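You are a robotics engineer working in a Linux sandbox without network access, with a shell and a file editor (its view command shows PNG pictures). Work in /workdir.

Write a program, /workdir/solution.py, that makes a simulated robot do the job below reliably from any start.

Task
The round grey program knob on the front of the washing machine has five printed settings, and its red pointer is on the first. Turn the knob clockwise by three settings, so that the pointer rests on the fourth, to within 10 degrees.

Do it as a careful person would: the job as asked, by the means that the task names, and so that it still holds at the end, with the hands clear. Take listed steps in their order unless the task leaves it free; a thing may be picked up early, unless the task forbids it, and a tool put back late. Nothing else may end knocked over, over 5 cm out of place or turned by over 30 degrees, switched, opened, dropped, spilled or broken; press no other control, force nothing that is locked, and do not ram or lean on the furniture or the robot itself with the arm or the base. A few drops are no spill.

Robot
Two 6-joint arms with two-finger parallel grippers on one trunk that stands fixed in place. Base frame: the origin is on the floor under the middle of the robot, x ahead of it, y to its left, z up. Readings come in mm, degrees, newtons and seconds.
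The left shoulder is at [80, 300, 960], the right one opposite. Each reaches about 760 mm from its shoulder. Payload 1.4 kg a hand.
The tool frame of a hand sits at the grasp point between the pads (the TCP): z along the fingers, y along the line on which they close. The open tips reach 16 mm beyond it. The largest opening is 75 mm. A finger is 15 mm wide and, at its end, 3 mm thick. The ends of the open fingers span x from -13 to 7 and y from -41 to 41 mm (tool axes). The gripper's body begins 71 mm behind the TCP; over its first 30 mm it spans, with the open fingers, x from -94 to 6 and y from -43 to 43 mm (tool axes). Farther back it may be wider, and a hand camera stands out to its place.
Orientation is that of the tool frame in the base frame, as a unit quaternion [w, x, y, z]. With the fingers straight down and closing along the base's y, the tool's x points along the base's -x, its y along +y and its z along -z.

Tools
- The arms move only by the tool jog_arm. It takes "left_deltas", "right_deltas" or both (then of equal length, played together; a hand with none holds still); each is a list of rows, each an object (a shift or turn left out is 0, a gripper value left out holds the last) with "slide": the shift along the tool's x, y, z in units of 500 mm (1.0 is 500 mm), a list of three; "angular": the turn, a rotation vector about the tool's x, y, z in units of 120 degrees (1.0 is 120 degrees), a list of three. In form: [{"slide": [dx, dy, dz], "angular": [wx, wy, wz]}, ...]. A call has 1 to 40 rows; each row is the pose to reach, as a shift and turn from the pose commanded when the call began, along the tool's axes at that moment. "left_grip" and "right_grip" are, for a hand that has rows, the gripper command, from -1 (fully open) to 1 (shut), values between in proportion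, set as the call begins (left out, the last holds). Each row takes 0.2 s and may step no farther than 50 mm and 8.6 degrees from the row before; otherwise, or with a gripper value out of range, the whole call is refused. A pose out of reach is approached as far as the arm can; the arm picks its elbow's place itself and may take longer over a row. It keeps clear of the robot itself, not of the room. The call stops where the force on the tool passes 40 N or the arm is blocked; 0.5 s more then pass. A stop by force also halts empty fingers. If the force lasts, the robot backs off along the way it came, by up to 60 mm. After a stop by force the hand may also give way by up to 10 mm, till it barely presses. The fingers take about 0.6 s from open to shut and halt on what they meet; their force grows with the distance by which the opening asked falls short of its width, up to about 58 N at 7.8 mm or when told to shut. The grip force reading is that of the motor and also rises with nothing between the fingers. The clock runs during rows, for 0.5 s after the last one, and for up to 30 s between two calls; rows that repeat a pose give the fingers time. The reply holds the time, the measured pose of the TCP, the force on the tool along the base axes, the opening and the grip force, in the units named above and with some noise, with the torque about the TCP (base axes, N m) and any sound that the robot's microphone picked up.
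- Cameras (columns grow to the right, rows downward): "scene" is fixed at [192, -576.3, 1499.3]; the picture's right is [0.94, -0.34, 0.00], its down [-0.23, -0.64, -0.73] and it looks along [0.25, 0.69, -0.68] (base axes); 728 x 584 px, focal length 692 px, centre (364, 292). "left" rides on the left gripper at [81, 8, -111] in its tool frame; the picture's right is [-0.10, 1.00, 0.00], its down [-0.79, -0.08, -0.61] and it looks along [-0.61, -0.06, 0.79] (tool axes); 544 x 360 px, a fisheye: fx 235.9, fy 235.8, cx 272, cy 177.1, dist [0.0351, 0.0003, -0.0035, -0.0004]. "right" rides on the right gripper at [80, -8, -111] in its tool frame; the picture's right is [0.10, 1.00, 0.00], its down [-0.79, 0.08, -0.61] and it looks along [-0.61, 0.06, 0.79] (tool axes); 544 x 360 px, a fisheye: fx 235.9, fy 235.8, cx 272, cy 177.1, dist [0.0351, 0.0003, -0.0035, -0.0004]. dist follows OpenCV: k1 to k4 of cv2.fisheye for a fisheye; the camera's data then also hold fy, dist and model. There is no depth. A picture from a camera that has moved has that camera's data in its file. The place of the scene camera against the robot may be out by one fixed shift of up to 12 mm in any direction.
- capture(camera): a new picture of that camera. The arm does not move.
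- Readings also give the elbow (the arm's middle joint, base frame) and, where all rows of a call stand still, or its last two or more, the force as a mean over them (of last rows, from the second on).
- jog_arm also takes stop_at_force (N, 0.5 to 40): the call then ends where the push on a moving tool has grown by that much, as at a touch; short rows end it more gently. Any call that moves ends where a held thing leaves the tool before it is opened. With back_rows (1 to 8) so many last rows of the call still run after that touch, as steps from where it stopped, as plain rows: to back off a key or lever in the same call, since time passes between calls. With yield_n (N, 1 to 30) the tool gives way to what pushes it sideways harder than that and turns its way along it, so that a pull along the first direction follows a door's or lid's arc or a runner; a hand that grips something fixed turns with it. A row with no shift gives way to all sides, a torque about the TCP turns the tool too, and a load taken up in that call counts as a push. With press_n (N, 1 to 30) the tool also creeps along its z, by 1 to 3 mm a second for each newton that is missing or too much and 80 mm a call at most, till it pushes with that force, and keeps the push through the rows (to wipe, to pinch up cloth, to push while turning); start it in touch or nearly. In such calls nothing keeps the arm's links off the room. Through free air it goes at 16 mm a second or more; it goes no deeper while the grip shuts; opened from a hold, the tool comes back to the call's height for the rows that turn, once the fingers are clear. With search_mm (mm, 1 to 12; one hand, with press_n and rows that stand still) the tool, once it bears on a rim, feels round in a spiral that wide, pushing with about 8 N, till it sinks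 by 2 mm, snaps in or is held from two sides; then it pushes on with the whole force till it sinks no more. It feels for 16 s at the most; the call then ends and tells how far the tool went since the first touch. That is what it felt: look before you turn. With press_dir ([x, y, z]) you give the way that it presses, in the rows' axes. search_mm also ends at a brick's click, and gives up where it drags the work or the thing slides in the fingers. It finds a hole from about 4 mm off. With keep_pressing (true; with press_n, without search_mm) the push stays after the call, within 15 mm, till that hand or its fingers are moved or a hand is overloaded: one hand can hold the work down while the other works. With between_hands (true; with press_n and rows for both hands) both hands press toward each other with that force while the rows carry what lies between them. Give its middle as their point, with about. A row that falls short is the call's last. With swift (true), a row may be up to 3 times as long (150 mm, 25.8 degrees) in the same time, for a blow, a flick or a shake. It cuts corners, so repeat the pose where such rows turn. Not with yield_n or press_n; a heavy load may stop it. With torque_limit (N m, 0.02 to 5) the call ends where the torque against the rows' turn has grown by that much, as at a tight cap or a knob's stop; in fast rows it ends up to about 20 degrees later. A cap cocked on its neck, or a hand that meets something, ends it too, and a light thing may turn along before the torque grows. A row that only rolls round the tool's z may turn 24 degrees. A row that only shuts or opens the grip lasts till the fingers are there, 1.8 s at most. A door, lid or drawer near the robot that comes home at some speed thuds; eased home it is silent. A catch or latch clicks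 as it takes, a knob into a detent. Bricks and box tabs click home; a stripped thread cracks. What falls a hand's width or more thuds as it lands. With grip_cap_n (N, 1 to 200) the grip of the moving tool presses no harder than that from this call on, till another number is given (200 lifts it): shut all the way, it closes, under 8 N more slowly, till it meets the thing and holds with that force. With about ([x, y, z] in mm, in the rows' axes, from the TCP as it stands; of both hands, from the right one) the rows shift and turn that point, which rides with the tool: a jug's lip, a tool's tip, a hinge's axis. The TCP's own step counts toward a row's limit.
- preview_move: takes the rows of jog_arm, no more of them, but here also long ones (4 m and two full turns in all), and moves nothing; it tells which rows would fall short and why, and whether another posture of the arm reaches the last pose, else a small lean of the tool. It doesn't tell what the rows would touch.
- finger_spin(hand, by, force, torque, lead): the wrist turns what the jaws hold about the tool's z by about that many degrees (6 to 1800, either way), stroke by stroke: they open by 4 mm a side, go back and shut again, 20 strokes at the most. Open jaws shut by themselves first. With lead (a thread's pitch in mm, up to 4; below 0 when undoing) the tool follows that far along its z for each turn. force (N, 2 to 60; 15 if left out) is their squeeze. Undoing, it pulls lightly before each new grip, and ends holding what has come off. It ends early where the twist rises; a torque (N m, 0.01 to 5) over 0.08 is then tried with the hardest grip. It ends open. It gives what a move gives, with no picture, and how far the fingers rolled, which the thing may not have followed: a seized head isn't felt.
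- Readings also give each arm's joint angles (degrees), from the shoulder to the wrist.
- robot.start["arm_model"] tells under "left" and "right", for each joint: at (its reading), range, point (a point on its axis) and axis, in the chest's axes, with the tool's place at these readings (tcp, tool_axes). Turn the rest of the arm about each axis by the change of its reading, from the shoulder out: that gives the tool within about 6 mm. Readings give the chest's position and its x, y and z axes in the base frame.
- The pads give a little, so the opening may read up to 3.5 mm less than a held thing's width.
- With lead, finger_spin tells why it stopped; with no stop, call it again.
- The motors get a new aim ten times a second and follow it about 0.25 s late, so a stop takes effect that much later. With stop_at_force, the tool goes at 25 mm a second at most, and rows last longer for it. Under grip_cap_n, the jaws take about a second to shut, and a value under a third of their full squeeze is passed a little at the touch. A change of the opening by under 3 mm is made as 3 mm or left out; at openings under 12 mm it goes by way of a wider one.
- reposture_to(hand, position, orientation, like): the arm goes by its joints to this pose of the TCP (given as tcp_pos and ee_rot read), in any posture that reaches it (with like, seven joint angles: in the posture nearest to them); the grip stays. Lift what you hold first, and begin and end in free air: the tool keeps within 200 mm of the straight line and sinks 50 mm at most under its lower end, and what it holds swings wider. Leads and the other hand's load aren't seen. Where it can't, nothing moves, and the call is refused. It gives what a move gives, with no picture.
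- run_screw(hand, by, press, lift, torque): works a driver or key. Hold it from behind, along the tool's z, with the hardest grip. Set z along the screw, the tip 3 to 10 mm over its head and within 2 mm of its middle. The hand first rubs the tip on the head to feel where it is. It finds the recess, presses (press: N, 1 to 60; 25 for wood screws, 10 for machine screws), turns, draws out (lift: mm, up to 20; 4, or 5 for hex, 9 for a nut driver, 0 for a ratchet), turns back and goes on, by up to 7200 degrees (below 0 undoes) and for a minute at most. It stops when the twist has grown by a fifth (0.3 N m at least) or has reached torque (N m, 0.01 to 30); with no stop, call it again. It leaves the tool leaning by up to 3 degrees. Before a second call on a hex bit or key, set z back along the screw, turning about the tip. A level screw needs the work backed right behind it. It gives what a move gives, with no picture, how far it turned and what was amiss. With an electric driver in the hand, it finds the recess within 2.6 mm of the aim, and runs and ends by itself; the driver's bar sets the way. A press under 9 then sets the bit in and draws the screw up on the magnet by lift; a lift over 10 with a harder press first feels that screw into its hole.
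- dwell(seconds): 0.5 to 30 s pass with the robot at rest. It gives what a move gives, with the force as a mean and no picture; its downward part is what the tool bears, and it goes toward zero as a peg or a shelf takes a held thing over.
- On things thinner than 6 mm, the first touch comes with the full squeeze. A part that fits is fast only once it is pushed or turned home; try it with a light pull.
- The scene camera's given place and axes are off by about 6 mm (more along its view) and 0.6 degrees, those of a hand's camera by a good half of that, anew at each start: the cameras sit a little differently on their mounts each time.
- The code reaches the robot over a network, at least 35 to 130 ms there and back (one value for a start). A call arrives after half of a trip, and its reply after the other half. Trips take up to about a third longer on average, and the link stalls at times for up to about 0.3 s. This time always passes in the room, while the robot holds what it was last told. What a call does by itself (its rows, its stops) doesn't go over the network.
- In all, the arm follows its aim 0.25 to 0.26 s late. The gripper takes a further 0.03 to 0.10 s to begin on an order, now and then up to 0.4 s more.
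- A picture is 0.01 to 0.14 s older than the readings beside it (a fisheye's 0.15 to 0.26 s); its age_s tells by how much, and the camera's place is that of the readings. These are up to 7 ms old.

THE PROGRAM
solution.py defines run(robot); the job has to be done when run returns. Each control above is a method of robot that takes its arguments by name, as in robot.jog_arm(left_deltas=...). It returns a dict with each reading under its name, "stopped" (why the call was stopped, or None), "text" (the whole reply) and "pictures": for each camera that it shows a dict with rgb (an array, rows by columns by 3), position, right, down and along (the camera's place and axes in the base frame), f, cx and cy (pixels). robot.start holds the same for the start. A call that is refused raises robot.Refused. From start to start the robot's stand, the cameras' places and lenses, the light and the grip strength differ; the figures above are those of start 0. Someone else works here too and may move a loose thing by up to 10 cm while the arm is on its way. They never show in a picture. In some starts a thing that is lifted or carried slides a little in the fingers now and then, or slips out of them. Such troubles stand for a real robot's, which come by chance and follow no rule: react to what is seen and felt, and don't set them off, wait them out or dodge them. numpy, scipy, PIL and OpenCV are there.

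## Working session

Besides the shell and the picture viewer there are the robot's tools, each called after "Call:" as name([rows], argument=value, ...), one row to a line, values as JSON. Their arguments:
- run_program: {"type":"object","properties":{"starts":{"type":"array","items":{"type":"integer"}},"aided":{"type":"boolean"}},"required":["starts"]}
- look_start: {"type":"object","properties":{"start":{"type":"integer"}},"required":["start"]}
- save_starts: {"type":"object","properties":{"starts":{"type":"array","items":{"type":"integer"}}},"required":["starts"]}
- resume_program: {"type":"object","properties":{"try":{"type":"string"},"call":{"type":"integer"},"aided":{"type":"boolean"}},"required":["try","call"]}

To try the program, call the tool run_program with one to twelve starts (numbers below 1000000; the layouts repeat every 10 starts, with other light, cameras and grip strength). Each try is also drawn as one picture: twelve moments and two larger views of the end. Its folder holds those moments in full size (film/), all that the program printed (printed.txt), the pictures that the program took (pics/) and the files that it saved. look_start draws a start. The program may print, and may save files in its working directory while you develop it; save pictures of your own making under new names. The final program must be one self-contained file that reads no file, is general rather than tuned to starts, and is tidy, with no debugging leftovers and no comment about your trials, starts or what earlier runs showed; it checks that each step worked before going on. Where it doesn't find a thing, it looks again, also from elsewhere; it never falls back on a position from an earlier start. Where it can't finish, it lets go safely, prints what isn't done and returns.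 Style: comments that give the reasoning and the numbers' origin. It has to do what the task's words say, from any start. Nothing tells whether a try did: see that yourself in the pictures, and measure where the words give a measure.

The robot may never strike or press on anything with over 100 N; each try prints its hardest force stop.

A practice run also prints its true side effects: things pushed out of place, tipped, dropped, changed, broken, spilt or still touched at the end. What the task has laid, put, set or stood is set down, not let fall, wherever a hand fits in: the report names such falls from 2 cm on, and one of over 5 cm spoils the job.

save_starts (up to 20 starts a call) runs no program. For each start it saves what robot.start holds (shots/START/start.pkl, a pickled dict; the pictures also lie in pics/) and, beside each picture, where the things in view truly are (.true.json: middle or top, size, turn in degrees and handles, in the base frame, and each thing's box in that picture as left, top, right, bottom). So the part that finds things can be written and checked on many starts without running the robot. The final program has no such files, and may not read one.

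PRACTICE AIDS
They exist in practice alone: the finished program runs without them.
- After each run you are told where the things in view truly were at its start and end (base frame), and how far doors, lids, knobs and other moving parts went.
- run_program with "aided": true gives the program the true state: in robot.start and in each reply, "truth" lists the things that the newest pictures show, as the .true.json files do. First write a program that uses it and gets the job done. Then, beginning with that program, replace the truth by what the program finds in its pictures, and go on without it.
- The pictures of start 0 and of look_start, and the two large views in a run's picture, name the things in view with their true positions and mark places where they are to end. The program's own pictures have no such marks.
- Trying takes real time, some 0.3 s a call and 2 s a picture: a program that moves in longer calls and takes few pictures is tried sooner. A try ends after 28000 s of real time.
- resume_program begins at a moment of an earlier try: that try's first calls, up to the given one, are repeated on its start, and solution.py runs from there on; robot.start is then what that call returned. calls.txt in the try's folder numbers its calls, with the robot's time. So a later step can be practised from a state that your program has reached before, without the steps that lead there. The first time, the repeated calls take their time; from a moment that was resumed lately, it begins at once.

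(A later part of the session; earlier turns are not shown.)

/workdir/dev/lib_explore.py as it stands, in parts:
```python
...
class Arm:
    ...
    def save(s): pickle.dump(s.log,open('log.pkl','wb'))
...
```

Call:
run_program(starts=[1,2,3,4,5,6], aided=true)

```text
start 1: the program ran to its end; ended at 24 s after 27 calls; force stops 0; side effects: none; picture: runs/004_start1/film.png
truly, at the start (base frame, mm): wash program dial middle [671.0, 95.0, 911.0], turned to -0.0 degrees (shut 0.0, open 200.0); detergent drawer middle [472.0, 228.0, 894.0], slid to 125.0 (shut 0.0, open 170.0); lower linen cupboard right door middle [310.0, 666.0, 857.0], turned to 0.0 degrees (shut 0.0, open 88.0)
truly, at the end (base frame, mm): wash program dial middle [671.0, 95.0, 911.0], turned to -0.0 degrees (shut 0.0, open 200.0); detergent drawer middle [472.0, 228.0, 894.0], slid to 125.0 (shut 0.0, open 170.0); washer power button middle [782.0, -20.0, 881.0], slid to -0.0 (shut 0.0, open 4.0); washer start button middle [828.0, -66.0, 881.0], slid to -0.0 (shut 0.0, open 4.0); lower linen cupboard right door middle [310.0, 666.0, 857.0], turned to 0.0 degrees (shut 0.0, open 88.0); fabric rinse bottle middle [859.0, 110.0, 1069.0], turned -3.0 degrees; fabric rinse bottle cap middle [859.0, 110.0, 1146.0], turned -3.0 degrees; washer door middle [629.0, 67.0, 585.0], turned to 4.5 degrees (shut 0.0, open 125.0); laundry detergent jug middle [821.0, 247.0, 1114.0], turned -3.0 degrees; stain spray middle [933.0, 184.0, 1083.0], turned -65.0 degrees
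truly, parts that move: wash program dial turns from 0 (shut) to 200 (open) degrees: -0 at the start, -0 to -0 on the way, -0 at the end; detergent drawer slides from 0 (shut) to 170 (open) mm: 125 at the start, 125 to 125 on the way, 125 at the end; lower linen cupboard right door turns from 0 (shut) to 88 (open) degrees: 0 at the start, 0 to 0 on the way, 0 at the end; washer power button slides from 0 (shut) to 4 (open) mm: -0 at the start, -0 to -0 on the way, -0 at the end; washer start button slides from 0 (shut) to 4 (open) mm: -0 at the start, -0 to -0 on the way, -0 at the end; washer door turns from 0 (shut) to 125 (open) degrees: 4.5 at the start, 4.5 to 4.5 on the way, 4.5 at the end; stain spray trigger turns from 0 (shut) to 20 (open) degrees: -0 at the start, -0 to -0 on the way, -0 at the end
t 3.4 p [405.3, -247.6, 1030.2] F [3.9, 0.1, 4.2] T [0.0, 0.06, 0.0] o 74.9 0.0 q [-6.0, -22.3, 0.0, 133.5, 7.9, 53.3, -18.2] None []
   err [-0.1  0.6 -1.2] [0.  0.5 0.2]
t 5.0 p [365.2, -160.1, 1056.3] F [1.9, -1.4, -3.0] T [0.0, -0.14, 0.06] o 74.9 0.0 q [17.8, -31.4, 0.0, 134.0, 10.9, 74.4, -6.6] None []
   err [-0.2 -1.9 -5.1] [-0.2  0.  -0.2]
t 7.5 p [504.9, -19.4, 1015.6] F [-7.4, -3.9, -3.1] T [0.02, -0.03, 0.0] o 74.9 0.0 q [29.7, 14.3, 0.0, 101.8, 0.4, 80.4, -5.1] None []
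   err [-0.5 -1.6  9.2] [ 0.4 -0.7 -0.1]
t 8.8 p [484.6, 15.8, 1006.5] F [1.2, 0.3, 2.1] T [-0.12, 0.1, 0.14] o 74.9 0.0 q [39.2, 15.6, 0.0, 101.9, -0.4, 99.5, 4.5] None []
   err [ 0.9 -0.   1. ] [-0.1  0.1 -0.4]
t 10.2 p [525.3, 3.3, 1048.6] F [-8.2, -3.5, -4.3] T [0.06, -0.06, -0.07] o 74.9 0.0 q [31.4, 30.7, 0.0, 61.3, 38.6, 83.0, -5.5] None []
   err [-1.7  2.5 -0.2] [ 0.  -0.6  0.5]
t 11.6 p [535.6, -46.8, 997.8] F [1.8, 2.1, -1.0] T [-0.01, 0.05, -0.1] o 74.9 0.0 q [20.8, 22.0, 0.0, 93.3, 7.1, 61.9, -16.0] None []
   err [ 2.4 -0.1 -7.7] [0.  1.6 0.7]
t 13.2 p [618.9, 12.4, 1002.0] F [-6.9, -3.1, -1.3] T [-0.04, 0.03, -0.1] o 74.9 0.2 q [22.1, 58.3, 0.0, 28.9, 41.0, 55.6, -24.2] None []
   err [-0.2 -3.2  8.3] [ 0.5 -0.6  0.1]
t 14.1 p [618.1, 17.6, 1010.0] F [-0.4, -0.9, 1.7] T [0.01, -0.04, 0.02] o 74.9 0.0 q [23.0, 63.0, 0.0, 17.4, 47.8, 57.4, -24.0] None []
   err [ -4.1 -39.9  -8.2] [-12.7 -20.7 -12.5]
t 16.1 p [583.7, 57.3, 979.2] F [-4.9, -3.3, -1.8] T [-0.01, -0.03, 0.08] o 74.9 0.0 q [36.2, 44.9, 0.0, 58.8, 19.8, 98.5, 5.5] None []
   err [ -0.9  -0.1 -14.5] [ 0.2  2.  -0. ]
t 17.5 p [597.6, 37.4, 997.3] F [-9.9, -4.2, -2.5] T [0.07, -0.05, -0.08] o 74.9 0.1 q [29.3, 44.7, 0.0, 55.7, 22.2, 77.0, -8.3] None []
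   err [-1.7  2.8  2.3] [ 0.4 -0.4  0.1]
t 19.1 p [631.7, 50.0, 942.8] F [1.4, 0.3, 1.0] T [-0.01, 0.14, -0.08] o 74.9 0.1 q [29.7, 47.7, 0.0, 75.3, -14.8, 75.5, -29.4] None []
   err [ 2.4 -3.3 12.5] [ 0.2 -0.4  0.3]
t 20.8 p [624.9, 56.7, 925.2] F [-2.8, -0.7, 1.9] T [-0.01, 0.02, 0.06] o 74.9 0.0 q [28.7, 49.9, 0.0, 74.2, -15.2, 74.1, -6.1] None []
   err [-4.4  3.4 -5.1] [-0.5 -0.  -0.9]
t 22.4 p [630.8, 53.5, 932.7] F [-6.8, -2.5, -0.1] T [-0.03, -0.08, 0.0] o 74.9 0.1 q [26.3, 51.4, 0.0, 70.8, -13.4, 72.3, 18.9] None []
   err [1.5 0.2 2.4] [ 0.  -0.3 -0.2]
t 24.0 p [564.0, -13.4, 950.2] F [7.0, 3.7, -1.6] T [0.07, 0.0, -0.1] o 74.9 0.1 q [24.7, 29.8, 0.0, 101.4, -20.7, 70.9, -6.1] None []
   err [  1.9   0.5 -11.2] [0.  1.3 0.9]

start 2: the program ran to its end; ended at 24 s after 27 calls; force stops 0; side effects: none; picture: runs/004_start2/film.png
truly, at the start (base frame, mm): wash program dial middle [635.0, 60.0, 911.0], turned to -0.0 degrees (shut 0.0, open 200.0); detergent drawer middle [437.0, 192.0, 894.0], slid to 125.0 (shut 0.0, open 170.0); lower linen cupboard right door middle [274.0, 630.0, 857.0], turned to 0.0 degrees (shut 0.0, open 88.0); washer power button middle [747.0, -55.0, 881.0], slid to -0.0 (shut 0.0, open 4.0); washer start button middle [793.0, -101.0, 881.0], slid to -0.0 (shut 0.0, open 4.0)
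truly, at the end (base frame, mm): wash program dial middle [635.0, 60.0, 911.0], turned to -0.0 degrees (shut 0.0, open 200.0); washer power button middle [747.0, -55.0, 881.0], slid to -0.0 (shut 0.0, open 4.0); detergent drawer middle [437.0, 192.0, 894.0], slid to 125.0 (shut 0.0, open 170.0); lower linen cupboard right door middle [274.0, 630.0, 857.0], turned to 0.0 degrees (shut 0.0, open 88.0); washer start button middle [793.0, -101.0, 881.0], slid to -0.0 (shut 0.0, open 4.0); fabric rinse bottle middle [824.0, 74.0, 1069.0], turned -3.0 degrees; washer door middle [593.0, 31.0, 585.0], turned to 4.5 degrees (shut 0.0, open 125.0); fabric rinse bottle cap middle [824.0, 74.0, 1146.0], turned -3.0 degrees; laundry detergent jug middle [786.0, 212.0, 1114.0], turned -3.0 degrees; stain spray middle [898.0, 149.0, 1083.0], turned -65.0 degrees
truly, parts that move: wash program dial turns from 0 (shut) to 200 (open) degrees: -0 at the start, -0 to -0 on the way, -0 at the end; detergent drawer slides from 0 (shut) to 170 (open) mm: 125 at the start, 125 to 125 on the way, 125 at the end; lower linen cupboard right door turns from 0 (shut) to 88 (open) degrees: 0 at the start, 0 to 0 on the way, 0 at the end; washer power button slides from 0 (shut) to 4 (open) mm: -0 at the start, -0 to -0 on the way, -0 at the end; washer start button slides from 0 (shut) to 4 (open) mm: -0 at the start, -0 to -0 on the way, -0 at the end; washer door turns from 0 (shut) to 125 (open) degrees: 4.5 at the start, 4.5 to 4.5 on the way, 4.5 at the end; stain spray trigger turns from 0 (shut) to 20 (open) degrees: -0 at the start, -0 to -0 on the way, -0 at the end
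t 3.4 p [405.0, -247.9, 1030.7] F [3.6, -1.8, 3.7] T [0.01, 0.08, 0.08] o 75.0 0.2 q [-6.1, -22.3, 0.0, 133.3, 8.3, 53.2, -18.3] None []
   err [-0.4  0.3 -0.7] [-0.2  0.5  0.2]
t 5.0 p [367.0, -158.2, 1058.1] F [1.7, 0.0, -2.4] T [0.03, -0.07, 0.08] o 75.0 0.1 q [18.5, -31.2, 0.0, 134.0, 10.1, 75.5, -6.2] None []
   err [ 1.6 -0.  -3.3] [ 0.1 -0.5 -0.1]
t 7.0 p [468.1, -53.0, 1015.0] F [-5.0, -3.4, -2.1] T [0.02, -0.02, 0.03] o 75.0 0.1 q [27.9, 4.7, 0.0, 112.1, 1.5, 79.0, -6.0] None []
   err [-2.3 -2.6  4.3] [ 0.1 -0.5 -0.2]
t 8.2 p [448.0, -17.4, 1008.5] F [-3.8, -4.0, -2.4] T [0.0, -0.06, 0.09] o 75.0 0.1 q [38.9, 5.8, 0.0, 111.8, 1.3, 99.4, 4.8] None []
   err [-1.  -0.5 -1.2] [-0.2  0.7 -0.4]
t 9.6 p [493.7, -30.1, 1055.8] F [-7.6, -2.9, -5.5] T [0.05, -0.08, -0.1] o 75.0 0.1 q [30.0, 20.6, 0.0, 73.7, 37.7, 82.5, -6.6] None []
   err [0.9 1.2 3.4] [ 0.1 -0.7  0.3]
t 11.0 p [499.1, -79.0, 1003.3] F [3.5, 1.9, 1.7] T [-0.09, 0.14, -0.14] o 75.0 0.0 q [18.4, 12.4, 0.0, 103.7, 7.8, 60.3, -17.7] None []
   err [ 1.4  0.4 -6.4] [-0.2  1.1  0.7]
t 12.6 p [584.1, -22.1, 1003.5] F [-9.5, -3.1, -1.7] T [0.03, -0.03, 0.01] o 75.0 0.1 q [20.1, 39.3, 0.0, 62.9, 26.1, 54.3, -26.0] None []
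   err [ 1.  -2.7  9.8] [ 1.1 -0.9 -0.6]
t 14.0 p [581.2, 8.2, 1011.9] F [-4.3, -2.2, -0.8] T [0.06, -0.09, 0.05] o 75.0 0.1 q [26.6, 57.9, 0.0, 19.9, 58.3, 70.4, -18.8] None []
   err [ -5.  -14.3  -6.3] [-5.9 -9.4 -6.1]
t 15.6 p [549.0, 20.2, 977.8] F [5.7, 2.1, 1.5] T [-0.08, 0.14, 0.11] o 75.0 0.0 q [35.0, 32.2, 0.0, 79.6, 12.2, 97.5, 4.8] None []
   err [  0.4  -2.2 -15.9] [ 0.1  2.5 -0.2]
t 17.0 p [561.8, 0.9, 1003.6] F [-6.2, -2.6, -2.4] T [0.02, -0.03, -0.09] o 75.0 0.0 q [27.6, 30.7, 0.0, 77.8, 13.5, 75.8, -9.0] None []
   err [-1.5  1.3  8.6] [ 0.6 -1.2  0.1]
t 18.6 p [596.8, 14.7, 941.8] F [3.7, 2.5, 1.8] T [-0.02, 0.13, -0.09] o 75.0 0.1 q [28.3, 37.7, 0.0, 93.6, -23.4, 74.5, -30.1] None []
   err [ 3.5 -3.6 11.5] [ 0.7 -0.5  0. ]
t 20.2 p [589.8, 21.0, 925.6] F [-6.1, -2.8, 0.1] T [-0.03, -0.1, -0.06] o 75.0 0.0 q [27.0, 39.8, 0.0, 92.4, -23.3, 72.5, -6.5] None []
   err [-3.5  2.7 -4.7] [-0.5 -0.1 -0.8]
t 21.8 p [593.2, 19.2, 929.7] F [-2.3, -0.9, 1.9] T [-0.07, 0.04, -0.05] o 75.0 0.0 q [24.6, 41.1, 0.0, 89.6, -21.1, 70.7, 18.4] None []
   err [-0.1  0.9 -0.6] [0.2 0.3 0.1]
t 23.4 p [529.1, -47.0, 951.3] F [5.2, 3.1, -2.4] T [-0.01, 0.02, -0.02] o 75.0 0.1 q [22.3, 21.1, 0.0, 114.5, -25.0, 68.5, -6.5] None []
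   err [  3.    1.9 -10.1] [-0.1  1.   1.3]

start 3: the program ran to its end; ended at 24 s after 27 calls; force stops 0; side effects: none; picture: runs/004_start3/film.png
truly, at the start (base frame, mm): wash program dial middle [600.0, 95.0, 911.0], turned to -0.0 degrees (shut 0.0, open 200.0); detergent drawer middle [401.0, 228.0, 894.0], slid to 125.0 (shut 0.0, open 170.0); laundry detergent jug middle [750.0, 247.0, 1114.0], turned -3.0 degrees; spot gel bottle middle [757.0, 375.0, 1110.0], turned -5.0 degrees; laundry detergent jug cap middle [742.0, 247.0, 1239.0], turned -3.0 degrees; fabric rinse bottle middle [788.0, 110.0, 1069.0], turned -3.0 degrees; fabric rinse bottle cap middle [788.0, 110.0, 1146.0], turned -3.0 degrees; scent bead bottle middle [859.0, 364.0, 1105.0], turned -5.0 degrees; stain spray trigger middle [849.0, 213.0, 1150.0], turned to -0.0 degrees (shut 0.0, open 20.0); stain spray middle [862.0, 184.0, 1083.0], turned -65.0 degrees; washer power button middle [711.0, -20.0, 881.0], slid to -0.0 (shut 0.0, open 4.0); washer start button middle [757.0, -66.0, 881.0], slid to -0.0 (shut 0.0, open 4.0)
truly, at the end (base frame, mm): wash program dial middle [600.0, 95.0, 911.0], turned to -0.0 degrees (shut 0.0, open 200.0); detergent drawer middle [401.0, 228.0, 894.0], slid to 125.0 (shut 0.0, open 170.0); washer power button middle [711.0, -20.0, 881.0], slid to -0.0 (shut 0.0, open 4.0); laundry detergent jug middle [750.0, 247.0, 1114.0], turned -3.0 degrees; spot gel bottle middle [757.0, 375.0, 1110.0], turned -5.0 degrees; washer start button middle [757.0, -66.0, 881.0], slid to -0.0 (shut 0.0, open 4.0); laundry detergent jug cap middle [742.0, 247.0, 1239.0], turned -3.0 degrees; fabric rinse bottle middle [788.0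, 110.0, 1069.0], turned -3.0 degrees; fabric rinse bottle cap middle [788.0, 110.0, 1146.0], turned -3.0 degrees; scent bead bottle middle [859.0, 364.0, 1105.0], turned -5.0 degrees; stain spray trigger middle [849.0, 213.0, 1150.0], turned to -0.0 degrees (shut 0.0, open 20.0); washer door middle [558.0, 67.0, 585.0], turned to 4.5 degrees (shut 0.0, open 125.0); stain spray middle [862.0, 184.0, 1083.0], turned -65.0 degrees
truly, parts that move: wash program dial turns from 0 (shut) to 200 (open) degrees: -0 at the start, -0 to -0 on the way, -0 at the end; detergent drawer slides from 0 (shut) to 170 (open) mm: 125 at the start, 125 to 125 on the way, 125 at the end; stain spray trigger turns from 0 (shut) to 20 (open) degrees: -0 at the start, -0 to -0 on the way, -0 at the end; washer power button slides from 0 (shut) to 4 (open) mm: -0 at the start, -0 to -0 on the way, -0 at the end; washer start button slides from 0 (shut) to 4 (open) mm: -0 at the start, -0 to -0 on the way, -0 at the end; washer door turns from 0 (shut) to 125 (open) degrees: 4.5 at the start, 4.5 to 4.5 on the way, 4.5 at the end
t 3.2 p [407.5, -246.6, 1032.3] F [2.8, 0.7, 1.6] T [0.0, 0.07, -0.05] o 75.0 0.1 q [-5.7, -22.0, 0.0, 132.9, 7.9, 53.7, -17.8] None []
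   err [2.1 1.6 0.9] [0.2 0.3 0.4]
t 4.9 p [363.4, -161.7, 1054.3] F [0.5, -1.2, -2.4] T [-0.02, -0.06, 0.06] o 75.0 0.0 q [17.6, -31.9, 0.0, 134.6, 10.9, 74.2, -7.0] None []
   err [-2.  -3.5 -7.1] [-0.4  0.2 -0.3]
t 7.0 p [447.6, -33.2, 1016.2] F [-4.5, -4.0, -1.9] T [-0.06, 0.14, 0.01] o 75.0 0.0 q [30.6, 3.7, 0.0, 112.4, 3.0, 76.7, -7.2] None []
   err [-0.7 -3.1  5.3] [ 0.6 -0.   0.4]
t 8.1 p [425.4, 3.8, 1016.8] F [2.1, 1.1, 2.5] T [-0.1, 0.05, 0.07] o 75.0 0.1 q [41.6, 3.5, 0.0, 113.7, -0.2, 96.0, 2.8] None []
   err [1.9 2.9 7. ] [-0.7 -1.1 -0.6]
t 9.6 p [465.2, -7.8, 1047.3] F [-8.5, -4.7, -5.3] T [0.01, -0.09, -0.05] o 75.0 0.1 q [33.5, 18.7, 0.0, 77.6, 36.9, 80.8, -8.5] None []
   err [-3.4  1.  -5.2] [0.3 0.2 0.3]
t 11.1 p [481.7, -55.3, 1003.7] F [1.0, 1.8, 0.3] T [0.0, 0.05, -0.09] o 75.0 0.1 q [21.1, 12.4, 0.0, 103.4, 9.2, 57.7, -19.8] None []
   err [ 3.2  0.7 -6.1] [-0.   1.1  0.7]
t 12.6 p [546.7, 12.1, 1003.5] F [-10.2, -4.6, -3.3] T [0.06, -0.04, 0.01] o 75.0 0.1 q [25.2, 33.6, 0.0, 72.6, 20.5, 57.7, -22.3] None []
   err [-1.4 -3.5  9.8] [ 0.3 -0.9 -0.5]
t 14.2 p [549.8, 46.0, 1003.3] F [3.9, 2.4, -1.1] T [-0.06, 0.06, 0.05] o 75.0 0.1 q [32.5, 59.2, 0.0, 17.7, 61.2, 76.6, -13.1] None []
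   err [ -1.4 -11.5 -14.9] [-4.7 -5.7 -4. ]
t 15.8 p [513.0, 55.5, 985.3] F [-0.9, -2.8, -2.2] T [-0.03, -0.03, 0.11] o 75.0 0.1 q [41.4, 29.7, 0.0, 82.6, 10.9, 103.2, 7.7] None []
   err [-0.6 -1.9 -8.4] [ 0.4  1.  -0.5]
t 17.3 p [526.5, 38.6, 999.5] F [-1.1, 0.6, -2.6] T [0.07, -0.02, -0.07] o 75.0 0.1 q [33.6, 28.3, 0.0, 82.4, 10.9, 80.3, -5.6] None []
   err [-1.8  4.   4.5] [ 0.  -1.   0.3]
t 19.0 p [562.4, 50.9, 949.5] F [1.3, -0.2, 2.9] T [-0.03, 0.18, 0.0] o 75.0 0.0 q [34.1, 34.9, 0.0, 97.2, -25.2, 80.1, -28.2] None []
   err [ 4.1 -2.4 19.2] [ 1.1 -1.1 -0. ]
t 20.7 p [552.8, 55.7, 924.4] F [-2.0, -1.1, 0.8] T [-0.08, 0.06, 0.06] o 75.0 0.0 q [32.9, 37.1, 0.0, 96.9, -24.9, 78.0, -4.5] None []
   err [-5.5  2.4 -5.9] [-0.5  0.6 -0.5]
t 22.5 p [558.2, 52.9, 930.1] F [-1.1, 0.1, -0.2] T [-0.12, 0.0, -0.09] o 75.0 0.1 q [30.1, 38.0, 0.0, 95.2, -24.3, 75.9, 20.2] None []
   err [-0.1 -0.4 -0.2] [ 0.1  0.1 -0. ]
t 24.2 p [493.7, -12.1, 954.6] F [4.7, 4.3, -1.6] T [0.0, 0.05, -0.07] o 75.0 0.1 q [29.2, 17.6, 0.0, 119.3, -27.6, 75.0, -4.4] None []
   err [ 2.6  1.8 -6.8] [-0.   0.4  0.7]

start 4: the program ran to its end; ended at 25 s after 27 calls; force stops 0; side effects: none; picture: runs/004_start4/film.png
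truly, at the start (base frame, mm): wash program dial middle [671.0, 95.0, 911.0], turned to -0.0 degrees (shut 0.0, open 200.0); detergent drawer middle [472.0, 228.0, 894.0], slid to 125.0 (shut 0.0, open 170.0); lower linen cupboard right door middle [310.0, 666.0, 857.0], turned to 0.0 degrees (shut 0.0, open 88.0)
truly, at the end (base frame, mm): wash program dial middle [671.0, 95.0, 911.0], turned to -0.0 degrees (shut 0.0, open 200.0); washer power button middle [782.0, -20.0, 881.0], slid to -0.0 (shut 0.0, open 4.0); detergent drawer middle [472.0, 228.0, 894.0], slid to 125.0 (shut 0.0, open 170.0); washer start button middle [828.0, -66.0, 881.0], slid to -0.0 (shut 0.0, open 4.0); lower linen cupboard right door middle [310.0, 666.0, 857.0], turned to 0.0 degrees (shut 0.0, open 88.0); fabric rinse bottle middle [859.0, 110.0, 1069.0], turned -3.0 degrees; washer door middle [629.0, 67.0, 585.0], turned to 4.5 degrees (shut 0.0, open 125.0); fabric rinse bottle cap middle [859.0, 110.0, 1146.0], turned -3.0 degrees; laundry detergent jug middle [821.0, 247.0, 1114.0], turned -3.0 degrees; stain spray middle [933.0, 184.0, 1083.0], turned -65.0 degrees
truly, parts that move: wash program dial turns from 0 (shut) to 200 (open) degrees: -0 at the start, -0 to -0 on the way, -0 at the end; detergent drawer slides from 0 (shut) to 170 (open) mm: 125 at the start, 125 to 125 on the way, 125 at the end; lower linen cupboard right door turns from 0 (shut) to 88 (open) degrees: 0 at the start, 0 to 0 on the way, 0 at the end; washer power button slides from 0 (shut) to 4 (open) mm: -0 at the start, -0 to -0 on the way, -0 at the end; washer start button slides from 0 (shut) to 4 (open) mm: -0 at the start, -0 to -0 on the way, -0 at the end; washer door turns from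 0 (shut) to 125 (open) degrees: 4.5 at the start, 4.5 to 4.5 on the way, 4.5 at the end; stain spray trigger turns from 0 (shut) to 20 (open) degrees: -0 at the start, -0 to -0 on the way, -0 at the end
.2 p [406.5, -248.1, 1030.8] F [3.8, -0.5, 2.3] T [0.04, 0.13, -0.06] o 75.1 0.0 q [-6.1, -22.0, 0.0, 133.2, 7.9, 53.3, -18.1] None []
   err [ 1.1  0.1 -0.6] [-0.   0.4  0.4]
t 4.8 p [366.3, -158.4, 1056.4] F [-1.3, -1.6, -5.1] T [-0.01, -0.13, 0.06] o 75.1 0.1 q [18.4, -30.8, 0.0, 133.5, 11.1, 75.2, -6.8] None []
   err [ 0.9 -0.2 -5. ] [-0.1  0.4 -0.5]
t 7.3 p [503.7, -19.6, 1016.4] F [-7.3, -3.8, -1.9] T [0.05, -0.12, 0.07] o 75.1 0.0 q [29.7, 13.7, 0.0, 103.1, -1.2, 80.3, -5.0] None []
   err [-1.7 -1.8 10. ] [ 0.4 -1.6 -0.2]
t 8.7 p [482.7, 15.6, 1004.0] F [-1.7, -0.6, -0.5] T [0.0, 0.02, 0.02] o 75.1 0.1 q [39.3, 15.6, 0.0, 102.1, -0.1, 99.4, 5.1] None []
   err [-1.  -0.2 -1.5] [-0.1  0.5  0.2]
t 10.2 p [528.2, 3.5, 1052.7] F [-9.1, -4.4, -5.6] T [0.11, -0.08, -0.04] o 75.1 0.0 q [31.4, 32.0, 0.0, 58.4, 40.4, 83.1, -5.9] None []
   err [1.2 2.7 3.9] [ 0.2 -0.4  0.2]
t 11.6 p [534.5, -47.2, 996.2] F [-0.5, 0.8, -1.3] T [0.0, -0.01, -0.09] o 75.1 0.0 q [20.8, 21.8, 0.0, 93.8, 6.7, 61.7, -16.2] None []
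   err [ 1.3 -0.5 -9.3] [-0.2  1.6  0.5]
t 13.3 p [616.9, 18.8, 1003.1] F [-12.8, -5.0, -4.4] T [0.01, -0.1, -0.06] o 75.1 0.1 q [22.7, 58.5, 0.0, 28.5, 41.0, 55.6, -24.7] None []
   err [-2.2  3.2  9.4] [ 0.1 -0.8 -0.9]
t 14.2 p [617.0, 19.4, 1004.3] F [-7.0, -2.1, -0.9] T [0.02, -0.1, -0.03] o 75.1 0.0 q [23.1, 61.7, 0.0, 21.1, 45.8, 57.3, -24.1] None []
   err [ -5.2 -38.1 -13.9] [-13.  -20.4 -12.5]
t 16.2 p [584.5, 55.6, 979.8] F [2.7, 0.4, -1.6] T [-0.02, -0.04, 0.07] o 75.1 0.1 q [36.0, 44.8, 0.0, 58.8, 19.9, 98.6, 5.1] None []
   err [ -0.1  -1.8 -13.9] [ 0.2  1.8 -0.4]
t 17.7 p [597.8, 35.6, 1004.4] F [-10.8, -4.8, -4.1] T [0.06, -0.12, -0.09] o 75.1 0.0 q [29.1, 43.5, 0.0, 57.0, 21.1, 76.8, -8.1] None []
   err [-1.5  1.   9.4] [ 0.3 -1.5  0.2]
t 19.5 p [631.2, 50.3, 940.7] F [-3.3, -2.0, 1.6] T [-0.02, 0.07, -0.1] o 75.1 0.0 q [29.9, 47.9, 0.0, 75.6, -15.3, 75.9, -29.5] None []
   err [ 1.9 -3.  10.4] [ 0.6 -0.3  0.2]
t 21.2 p [626.9, 55.7, 927.2] F [-5.3, -2.0, 0.5] T [-0.03, -0.09, 0.0] o 75.1 0.0 q [28.6, 50.0, 0.0, 73.2, -14.1, 74.0, -6.2] None []
   err [-2.4  2.4 -3.1] [-0.5  0.3 -0.8]
t 23.0 p [628.7, 53.8, 930.8] F [0.4, 0.9, 0.4] T [-0.06, 0.01, -0.02] o 75.1 0.0 q [26.3, 51.2, 0.0, 71.2, -13.5, 72.1, 19.1] None []
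   err [-0.6  0.5  0.5] [-0.1 -0.1  0.1]
t 24.8 p [563.0, -12.9, 948.4] F [7.9, 4.3, -0.8] T [-0.01, 0.16, -0.04] o 75.1 0.0 q [24.6, 29.9, 0.0, 101.7, -21.1, 70.6, -5.8] None []
   err [  0.9   1.  -13. ] [-0.3  1.2  1.2]

start 5: the program ran to its end; ended at 25 s after 27 calls; force stops 0; side effects: none; picture: runs/004_start5/film.png
truly, at the start (base frame, mm): wash program dial middle [635.0, 60.0, 911.0], turned to -0.0 degrees (shut 0.0, open 200.0); detergent drawer middle [437.0, 192.0, 894.0], slid to 125.0 (shut 0.0, open 170.0); lower linen cupboard right door middle [274.0, 630.0, 857.0], turned to 0.0 degrees (shut 0.0, open 88.0); washer power button middle [747.0, -55.0, 881.0], slid to -0.0 (shut 0.0, open 4.0); washer start button middle [793.0, -101.0, 881.0], slid to -0.0 (shut 0.0, open 4.0)
truly, at the end (base frame, mm): wash program dial middle [635.0, 60.0, 911.0], turned to -0.0 degrees (shut 0.0, open 200.0); detergent drawer middle [437.0, 192.0, 894.0], slid to 125.0 (shut 0.0, open 170.0); washer power button middle [747.0, -55.0, 881.0], slid to -0.0 (shut 0.0, open 4.0); lower linen cupboard right door middle [274.0, 630.0, 857.0], turned to 0.0 degrees (shut 0.0, open 88.0); washer start button middle [793.0, -101.0, 881.0], slid to -0.0 (shut 0.0, open 4.0); fabric rinse bottle middle [824.0, 74.0, 1069.0], turned -3.0 degrees; fabric rinse bottle cap middle [824.0, 74.0, 1146.0], turned -3.0 degrees; washer door middle [593.0, 31.0, 585.0], turned to 4.5 degrees (shut 0.0, open 125.0); laundry detergent jug middle [786.0, 212.0, 1114.0], turned -3.0 degrees; stain spray middle [898.0, 149.0, 1083.0], turned -65.0 degrees
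truly, parts that move: wash program dial turns from 0 (shut) to 200 (open) degrees: -0 at the start, -0 to -0 on the way, -0 at the end; detergent drawer slides from 0 (shut) to 170 (open) mm: 125 at the start, 125 to 125 on the way, 125 at the end; lower linen cupboard right door turns from 0 (shut) to 88 (open) degrees: 0 at the start, 0 to 0 on the way, 0 at the end; washer power button slides from 0 (shut) to 4 (open) mm: -0 at the start, -0 to -0 on the way, -0 at the end; washer start button slides from 0 (shut) to 4 (open) mm: -0 at the start, -0 to -0 on the way, -0 at the end; washer door turns from 0 (shut) to 125 (open) degrees: 4.5 at the start, 4.5 to 4.5 on the way, 4.5 at the end; stain spray trigger turns from 0 (shut) to 20 (open) degrees: -0 at the start, -0 to -0 on the way, -0 at the end
t 3.2 p [405.5, -248.5, 1031.2] F [3.2, 0.8, 0.7] T [-0.03, 0.04, -0.04] o 75.0 0.1 q [-6.1, -22.2, 0.0, 133.0, 8.6, 53.4, -18.4] None []
   err [ 0.1 -0.3 -0.2] [0.1 0.7 0.2]
t 5.0 p [364.5, -158.5, 1055.8] F [1.0, -1.1, -1.6] T [0.01, -0.05, 0.07] o 75.0 0.1 q [18.5, -31.6, 0.0, 134.5, 10.3, 75.2, -6.3] None []
   err [-0.9 -0.3 -5.6] [-0.1 -0.2 -0.2]
t 7.2 p [469.8, -54.7, 1015.6] F [-1.5, 0.1, -0.3] T [-0.06, 0.09, -0.11] o 75.0 0.1 q [27.6, 5.0, 0.0, 111.4, 2.4, 78.8, -5.8] None []
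   err [-0.6 -4.3  4.9] [ 0.1 -0.1  0.4]
t 8.5 p [450.8, -14.9, 1012.6] F [0.0, -1.2, -0.3] T [0.01, 0.0, 0.06] o 75.0 0.1 q [38.9, 6.0, 0.0, 111.5, 0.2, 99.3, 4.5] None []
   err [1.8 2.  2.9] [-0.3 -0.6 -0.5]
t 10.1 p [492.6, -28.9, 1053.0] F [-8.2, -3.6, -4.6] T [0.06, -0.08, -0.07] o 75.0 0.0 q [30.3, 20.7, 0.0, 74.1, 37.4, 82.8, -6.3] None []
   err [-0.2  2.4  0.6] [ 0.3 -0.5  0.4]
t 11.6 p [498.1, -79.7, 1004.6] F [5.5, 2.2, 0.8] T [-0.06, 0.1, -0.06] o 75.0 0.0 q [18.4, 12.2, 0.0, 103.4, 8.6, 60.1, -18.0] None []
   err [ 0.4 -0.3 -5.1] [-0.3  1.3  0.6]
t 13.3 p [582.6, -21.6, 1002.2] F [-12.4, -5.4, -3.4] T [0.02, -0.06, -0.05] o 75.0 0.1 q [20.1, 39.0, 0.0, 63.7, 25.6, 54.0, -26.1] None []
   err [-0.5 -2.2  8.5] [ 0.8 -1.1 -0.8]
t 14.8 p [585.3, 5.6, 1016.6] F [2.4, 1.3, -0.7] T [0.04, -0.08, 0.04] o 75.0 0.0 q [26.0, 59.2, 0.0, 16.7, 59.2, 69.6, -19.3] None []
   err [ -0.9 -16.9  -1.6] [ -6.  -10.4  -6.4]
t 16.6 p [546.1, 22.8, 977.6] F [6.5, 4.4, 0.7] T [-0.1, 0.08, 0.07] o 75.0 0.0 q [35.4, 31.9, 0.0, 80.3, 11.7, 97.6, 5.1] None []
   err [ -2.5   0.4 -16.1] [-0.   2.5  0. ]
t 18.1 p [562.4, 0.4, 997.4] F [0.2, 1.1, -0.9] T [0.02, -0.07, -0.06] o 75.0 0.1 q [27.6, 31.3, 0.0, 78.0, 13.4, 76.0, -9.2] None []
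   err [-0.9  0.8  2.4] [ 0.8 -0.6  0.1]
t 19.9 p [594.6, 15.4, 943.3] F [-1.0, -0.6, 2.1] T [-0.01, 0.13, -0.05] o 75.0 0.1 q [28.4, 37.3, 0.0, 93.5, -22.4, 74.4, -30.0] None []
   err [ 1.3 -2.9 13. ] [ 0.4 -0.3  0.2]
t 21.6 p [590.0, 20.6, 924.8] F [-3.6, -1.4, 3.4] T [-0.11, 0.1, 0.04] o 75.0 0.0 q [27.0, 39.8, 0.0, 92.2, -22.8, 72.4, -6.6] None []
   err [-3.3  2.3 -5.5] [-0.6  0.2 -0.8]
t 23.3 p [594.8, 19.0, 931.7] F [-5.9, -2.9, 1.2] T [-0.05, 0.01, 0.01] o 75.0 0.0 q [24.5, 41.1, 0.0, 89.5, -21.6, 70.5, 18.4] None []
   err [1.5 0.7 1.4] [-0.1 -0.3 -0.1]
t 25.1 p [528.0, -48.2, 953.2] F [-1.1, 0.9, -1.3] T [0.03, -0.03, -0.1] o 75.0 0.1 q [22.2, 20.6, 0.0, 114.8, -25.1, 68.4, -6.9] None []
   err [ 1.9  0.7 -8.2] [-0.1  0.8  0.9]

start 6: the program ran to its end; ended at 25 s after 27 calls; force stops 0; side effects: none; picture: runs/004_start6/film.png
truly, at the start (base frame, mm): wash program dial middle [600.0, 95.0, 911.0], turned to -0.0 degrees (shut 0.0, open 200.0); detergent drawer middle [401.0, 228.0, 894.0], slid to 125.0 (shut 0.0, open 170.0); laundry detergent jug middle [750.0, 247.0, 1114.0], turned -3.0 degrees; spot gel bottle middle [757.0, 375.0, 1110.0], turned -5.0 degrees; laundry detergent jug cap middle [742.0, 247.0, 1239.0], turned -3.0 degrees; fabric rinse bottle middle [788.0, 110.0, 1069.0], turned -3.0 degrees; scent bead bottle middle [859.0, 364.0, 1105.0], turned -5.0 degrees; stain spray middle [862.0, 184.0, 1083.0], turned -65.0 degrees; washer power button middle [711.0, -20.0, 881.0], slid to -0.0 (shut 0.0, open 4.0); washer start button middle [757.0, -66.0, 881.0], slid to -0.0 (shut 0.0, open 4.0)
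truly, at the end (base frame, mm): wash program dial middle [600.0, 95.0, 911.0], turned to -0.0 degrees (shut 0.0, open 200.0); detergent drawer middle [401.0, 228.0, 894.0], slid to 125.0 (shut 0.0, open 170.0); washer power button middle [711.0, -20.0, 881.0], slid to -0.0 (shut 0.0, open 4.0); laundry detergent jug middle [750.0, 247.0, 1114.0], turned -3.0 degrees; washer start button middle [757.0, -66.0, 881.0], slid to -0.0 (shut 0.0, open 4.0); spot gel bottle middle [757.0, 375.0, 1110.0], turned -5.0 degrees; laundry detergent jug cap middle [742.0, 247.0, 1239.0], turned -3.0 degrees; fabric rinse bottle middle [788.0, 110.0, 1069.0], turned -3.0 degrees; fabric rinse bottle cap middle [788.0, 110.0, 1146.0], turned -3.0 degrees; washer door middle [558.0, 67.0, 585.0], turned to 4.5 degrees (shut 0.0, open 125.0); scent bead bottle middle [859.0, 364.0, 1105.0], turned -5.0 degrees; stain spray trigger middle [849.0, 213.0, 1150.0], turned to -0.0 degrees (shut 0.0, open 20.0); stain spray middle [862.0, 184.0, 1083.0], turned -65.0 degrees
truly, parts that move: wash program dial turns from 0 (shut) to 200 (open) degrees: -0 at the start, -0 to -0 on the way, -0 at the end; detergent drawer slides from 0 (shut) to 170 (open) mm: 125 at the start, 125 to 125 on the way, 125 at the end; washer power button slides from 0 (shut) to 4 (open) mm: -0 at the start, -0 to -0 on the way, -0 at the end; washer start button slides from 0 (shut) to 4 (open) mm: -0 at the start, -0 to -0 on the way, -0 at the end; washer door turns from 0 (shut) to 125 (open) degrees: 4.5 at the start, 4.5 to 4.5 on the way, 4.5 at the end; stain spray trigger turns from 0 (shut) to 20 (open) degrees: -0 at the start, -0 to -0 on the way, -0 at the end
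t 3.2 p [405.4, -249.1, 1031.0] F [4.9, 0.7, 1.4] T [-0.01, 0.02, -0.06] o 75.1 0.1 q [-6.3, -22.3, 0.0, 133.3, 8.2, 53.3, -18.1] None []
   err [-0.  -0.9 -0.4] [0.2 0.5 0.5]
t 4.9 p [363.9, -158.5, 1056.3] F [1.7, -1.7, -2.1] T [-0.01, -0.07, 0.02] o 75.1 0.1 q [18.5, -31.6, 0.0, 134.2, 10.8, 75.1, -6.7] None []
   err [-1.5 -0.3 -5.1] [-0.3 -0.  -0.4]
t 7.1 p [448.3, -33.1, 1017.8] F [-4.4, -2.8, -2.4] T [0.05, 0.01, -0.08] o 75.1 0.0 q [30.4, 3.7, 0.0, 112.3, 2.7, 76.4, -7.2] None []
   err [ 0.  -3.   6.9] [ 0.5 -0.4  0.4]
t 8.2 p [423.8, 1.4, 1009.4] F [-1.2, -1.2, 0.2] T [-0.08, 0.06, 0.07] o 75.1 0.0 q [41.6, 3.8, 0.0, 114.2, 0.3, 96.2, 2.8] None []
   err [ 0.3  0.5 -0.4] [-0.4  0.2 -0.8]
t 9.9 p [466.1, -5.0, 1052.9] F [-9.3, -3.7, -4.2] T [0.02, -0.1, -0.08] o 75.1 0.0 q [33.6, 18.6, 0.0, 77.0, 36.7, 80.5, -8.3] None []
   err [-2.5  3.8  0.4] [ 0.1 -0.6  0.3]
t 11.5 p [482.2, -56.8, 1003.7] F [6.2, 2.1, 1.9] T [-0.06, 0.09, -0.06] o 75.1 0.0 q [20.9, 12.3, 0.0, 103.5, 9.2, 57.4, -20.2] None []
   err [ 3.7 -0.8 -6.1] [0.1 1.  0.4]
t 13.2 p [544.9, 14.9, 1005.9] F [-9.6, -4.1, -3.7] T [0.1, -0.03, 0.05] o 75.1 0.0 q [25.5, 33.5, 0.0, 72.3, 20.6, 57.4, -22.1] None []
   err [-3.2 -0.7 12.2] [-0.1 -1.2 -0.5]
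t 14.7 p [552.0, 44.0, 1011.8] F [-5.7, -3.5, -1.7] T [0.08, -0.1, 0.05] o 75.1 0.0 q [32.3, 57.4, 0.0, 19.8, 59.6, 76.8, -13.4] None []
   err [  0.8 -13.5  -6.4] [-4.2 -6.9 -4.3]
t 16.5 p [514.1, 57.6, 984.1] F [7.6, 5.0, 1.5] T [-0.06, 0.09, 0.08] o 75.1 0.1 q [41.2, 30.5, 0.0, 81.4, 11.8, 102.4, 8.0] None []
   err [ 0.5  0.2 -9.6] [-0.3  1.6 -0.3]
t 18.0 p [525.3, 36.4, 991.8] F [0.2, 1.3, -2.2] T [0.03, 0.01, -0.12] o 75.1 0.0 q [33.7, 28.4, 0.0, 83.5, 10.5, 81.0, -5.6] None []
   err [-3.   1.8 -3.2] [ 0.6 -0.2  0.4]
t 19.7 p [561.2, 50.8, 948.0] F [1.6, 1.1, 2.3] T [-0.02, 0.1, -0.05] o 75.1 0.1 q [34.2, 34.9, 0.0, 97.2, -24.7, 79.9, -28.3] None []
   err [ 2.9 -2.5 17.7] [ 0.7 -0.8  0. ]
t 21.5 p [554.7, 56.2, 924.7] F [-3.0, -0.1, 0.5] T [-0.04, -0.04, -0.01] o 75.1 0.0 q [32.8, 37.4, 0.0, 96.5, -25.0, 77.8, -4.5] None []
   err [-3.6  2.9 -5.6] [-0.6  0.4 -0.5]
t 23.2 p [558.0, 53.7, 930.6] F [-1.8, -1.2, 1.7] T [-0.1, 0.02, 0.01] o 75.1 0.0 q [30.3, 37.9, 0.0, 95.6, -25.1, 76.2, 20.2] None []
   err [-0.3  0.4  0.3] [ 0.  -0.3 -0.2]
t 25.1 p [492.0, -12.5, 953.7] F [4.6, 4.4, -0.2] T [0.0, 0.13, -0.01] o 75.1 0.1 q [29.3, 17.4, 0.0, 119.3, -27.0, 75.0, -4.3] None []
   err [ 0.9  1.4 -7.7] [-0.1  1.   0.9]
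```

```bash
cd /workdir; python3 -c "
import pickle,numpy as np
from PIL import Image
o=[]
for s,ids in ((1,(1,3,10)),(2,(2,4,9)),(4,(1,6,10)),(6,(1,10,12))):
    L=pickle.load(open(f'runs/004_start{s}/log.pkl','rb'))
    o.append(np.hstack([L[i][1]['pictures']['right']['rgb'][::-1,::-1] for i in ids]))
print([t for t,c,l in L])
Image.fromarray(np.vstack(o)).save('dev/b.png')
"
```

```text
['start', 's0', 's1', 'a0_0', 'a12_0', 'a0_14', 'a-12_0', 'b-18_0', 'b0_20', 'b18_0', 'b0_0', 'p-25', 'p0', 'p25']
```

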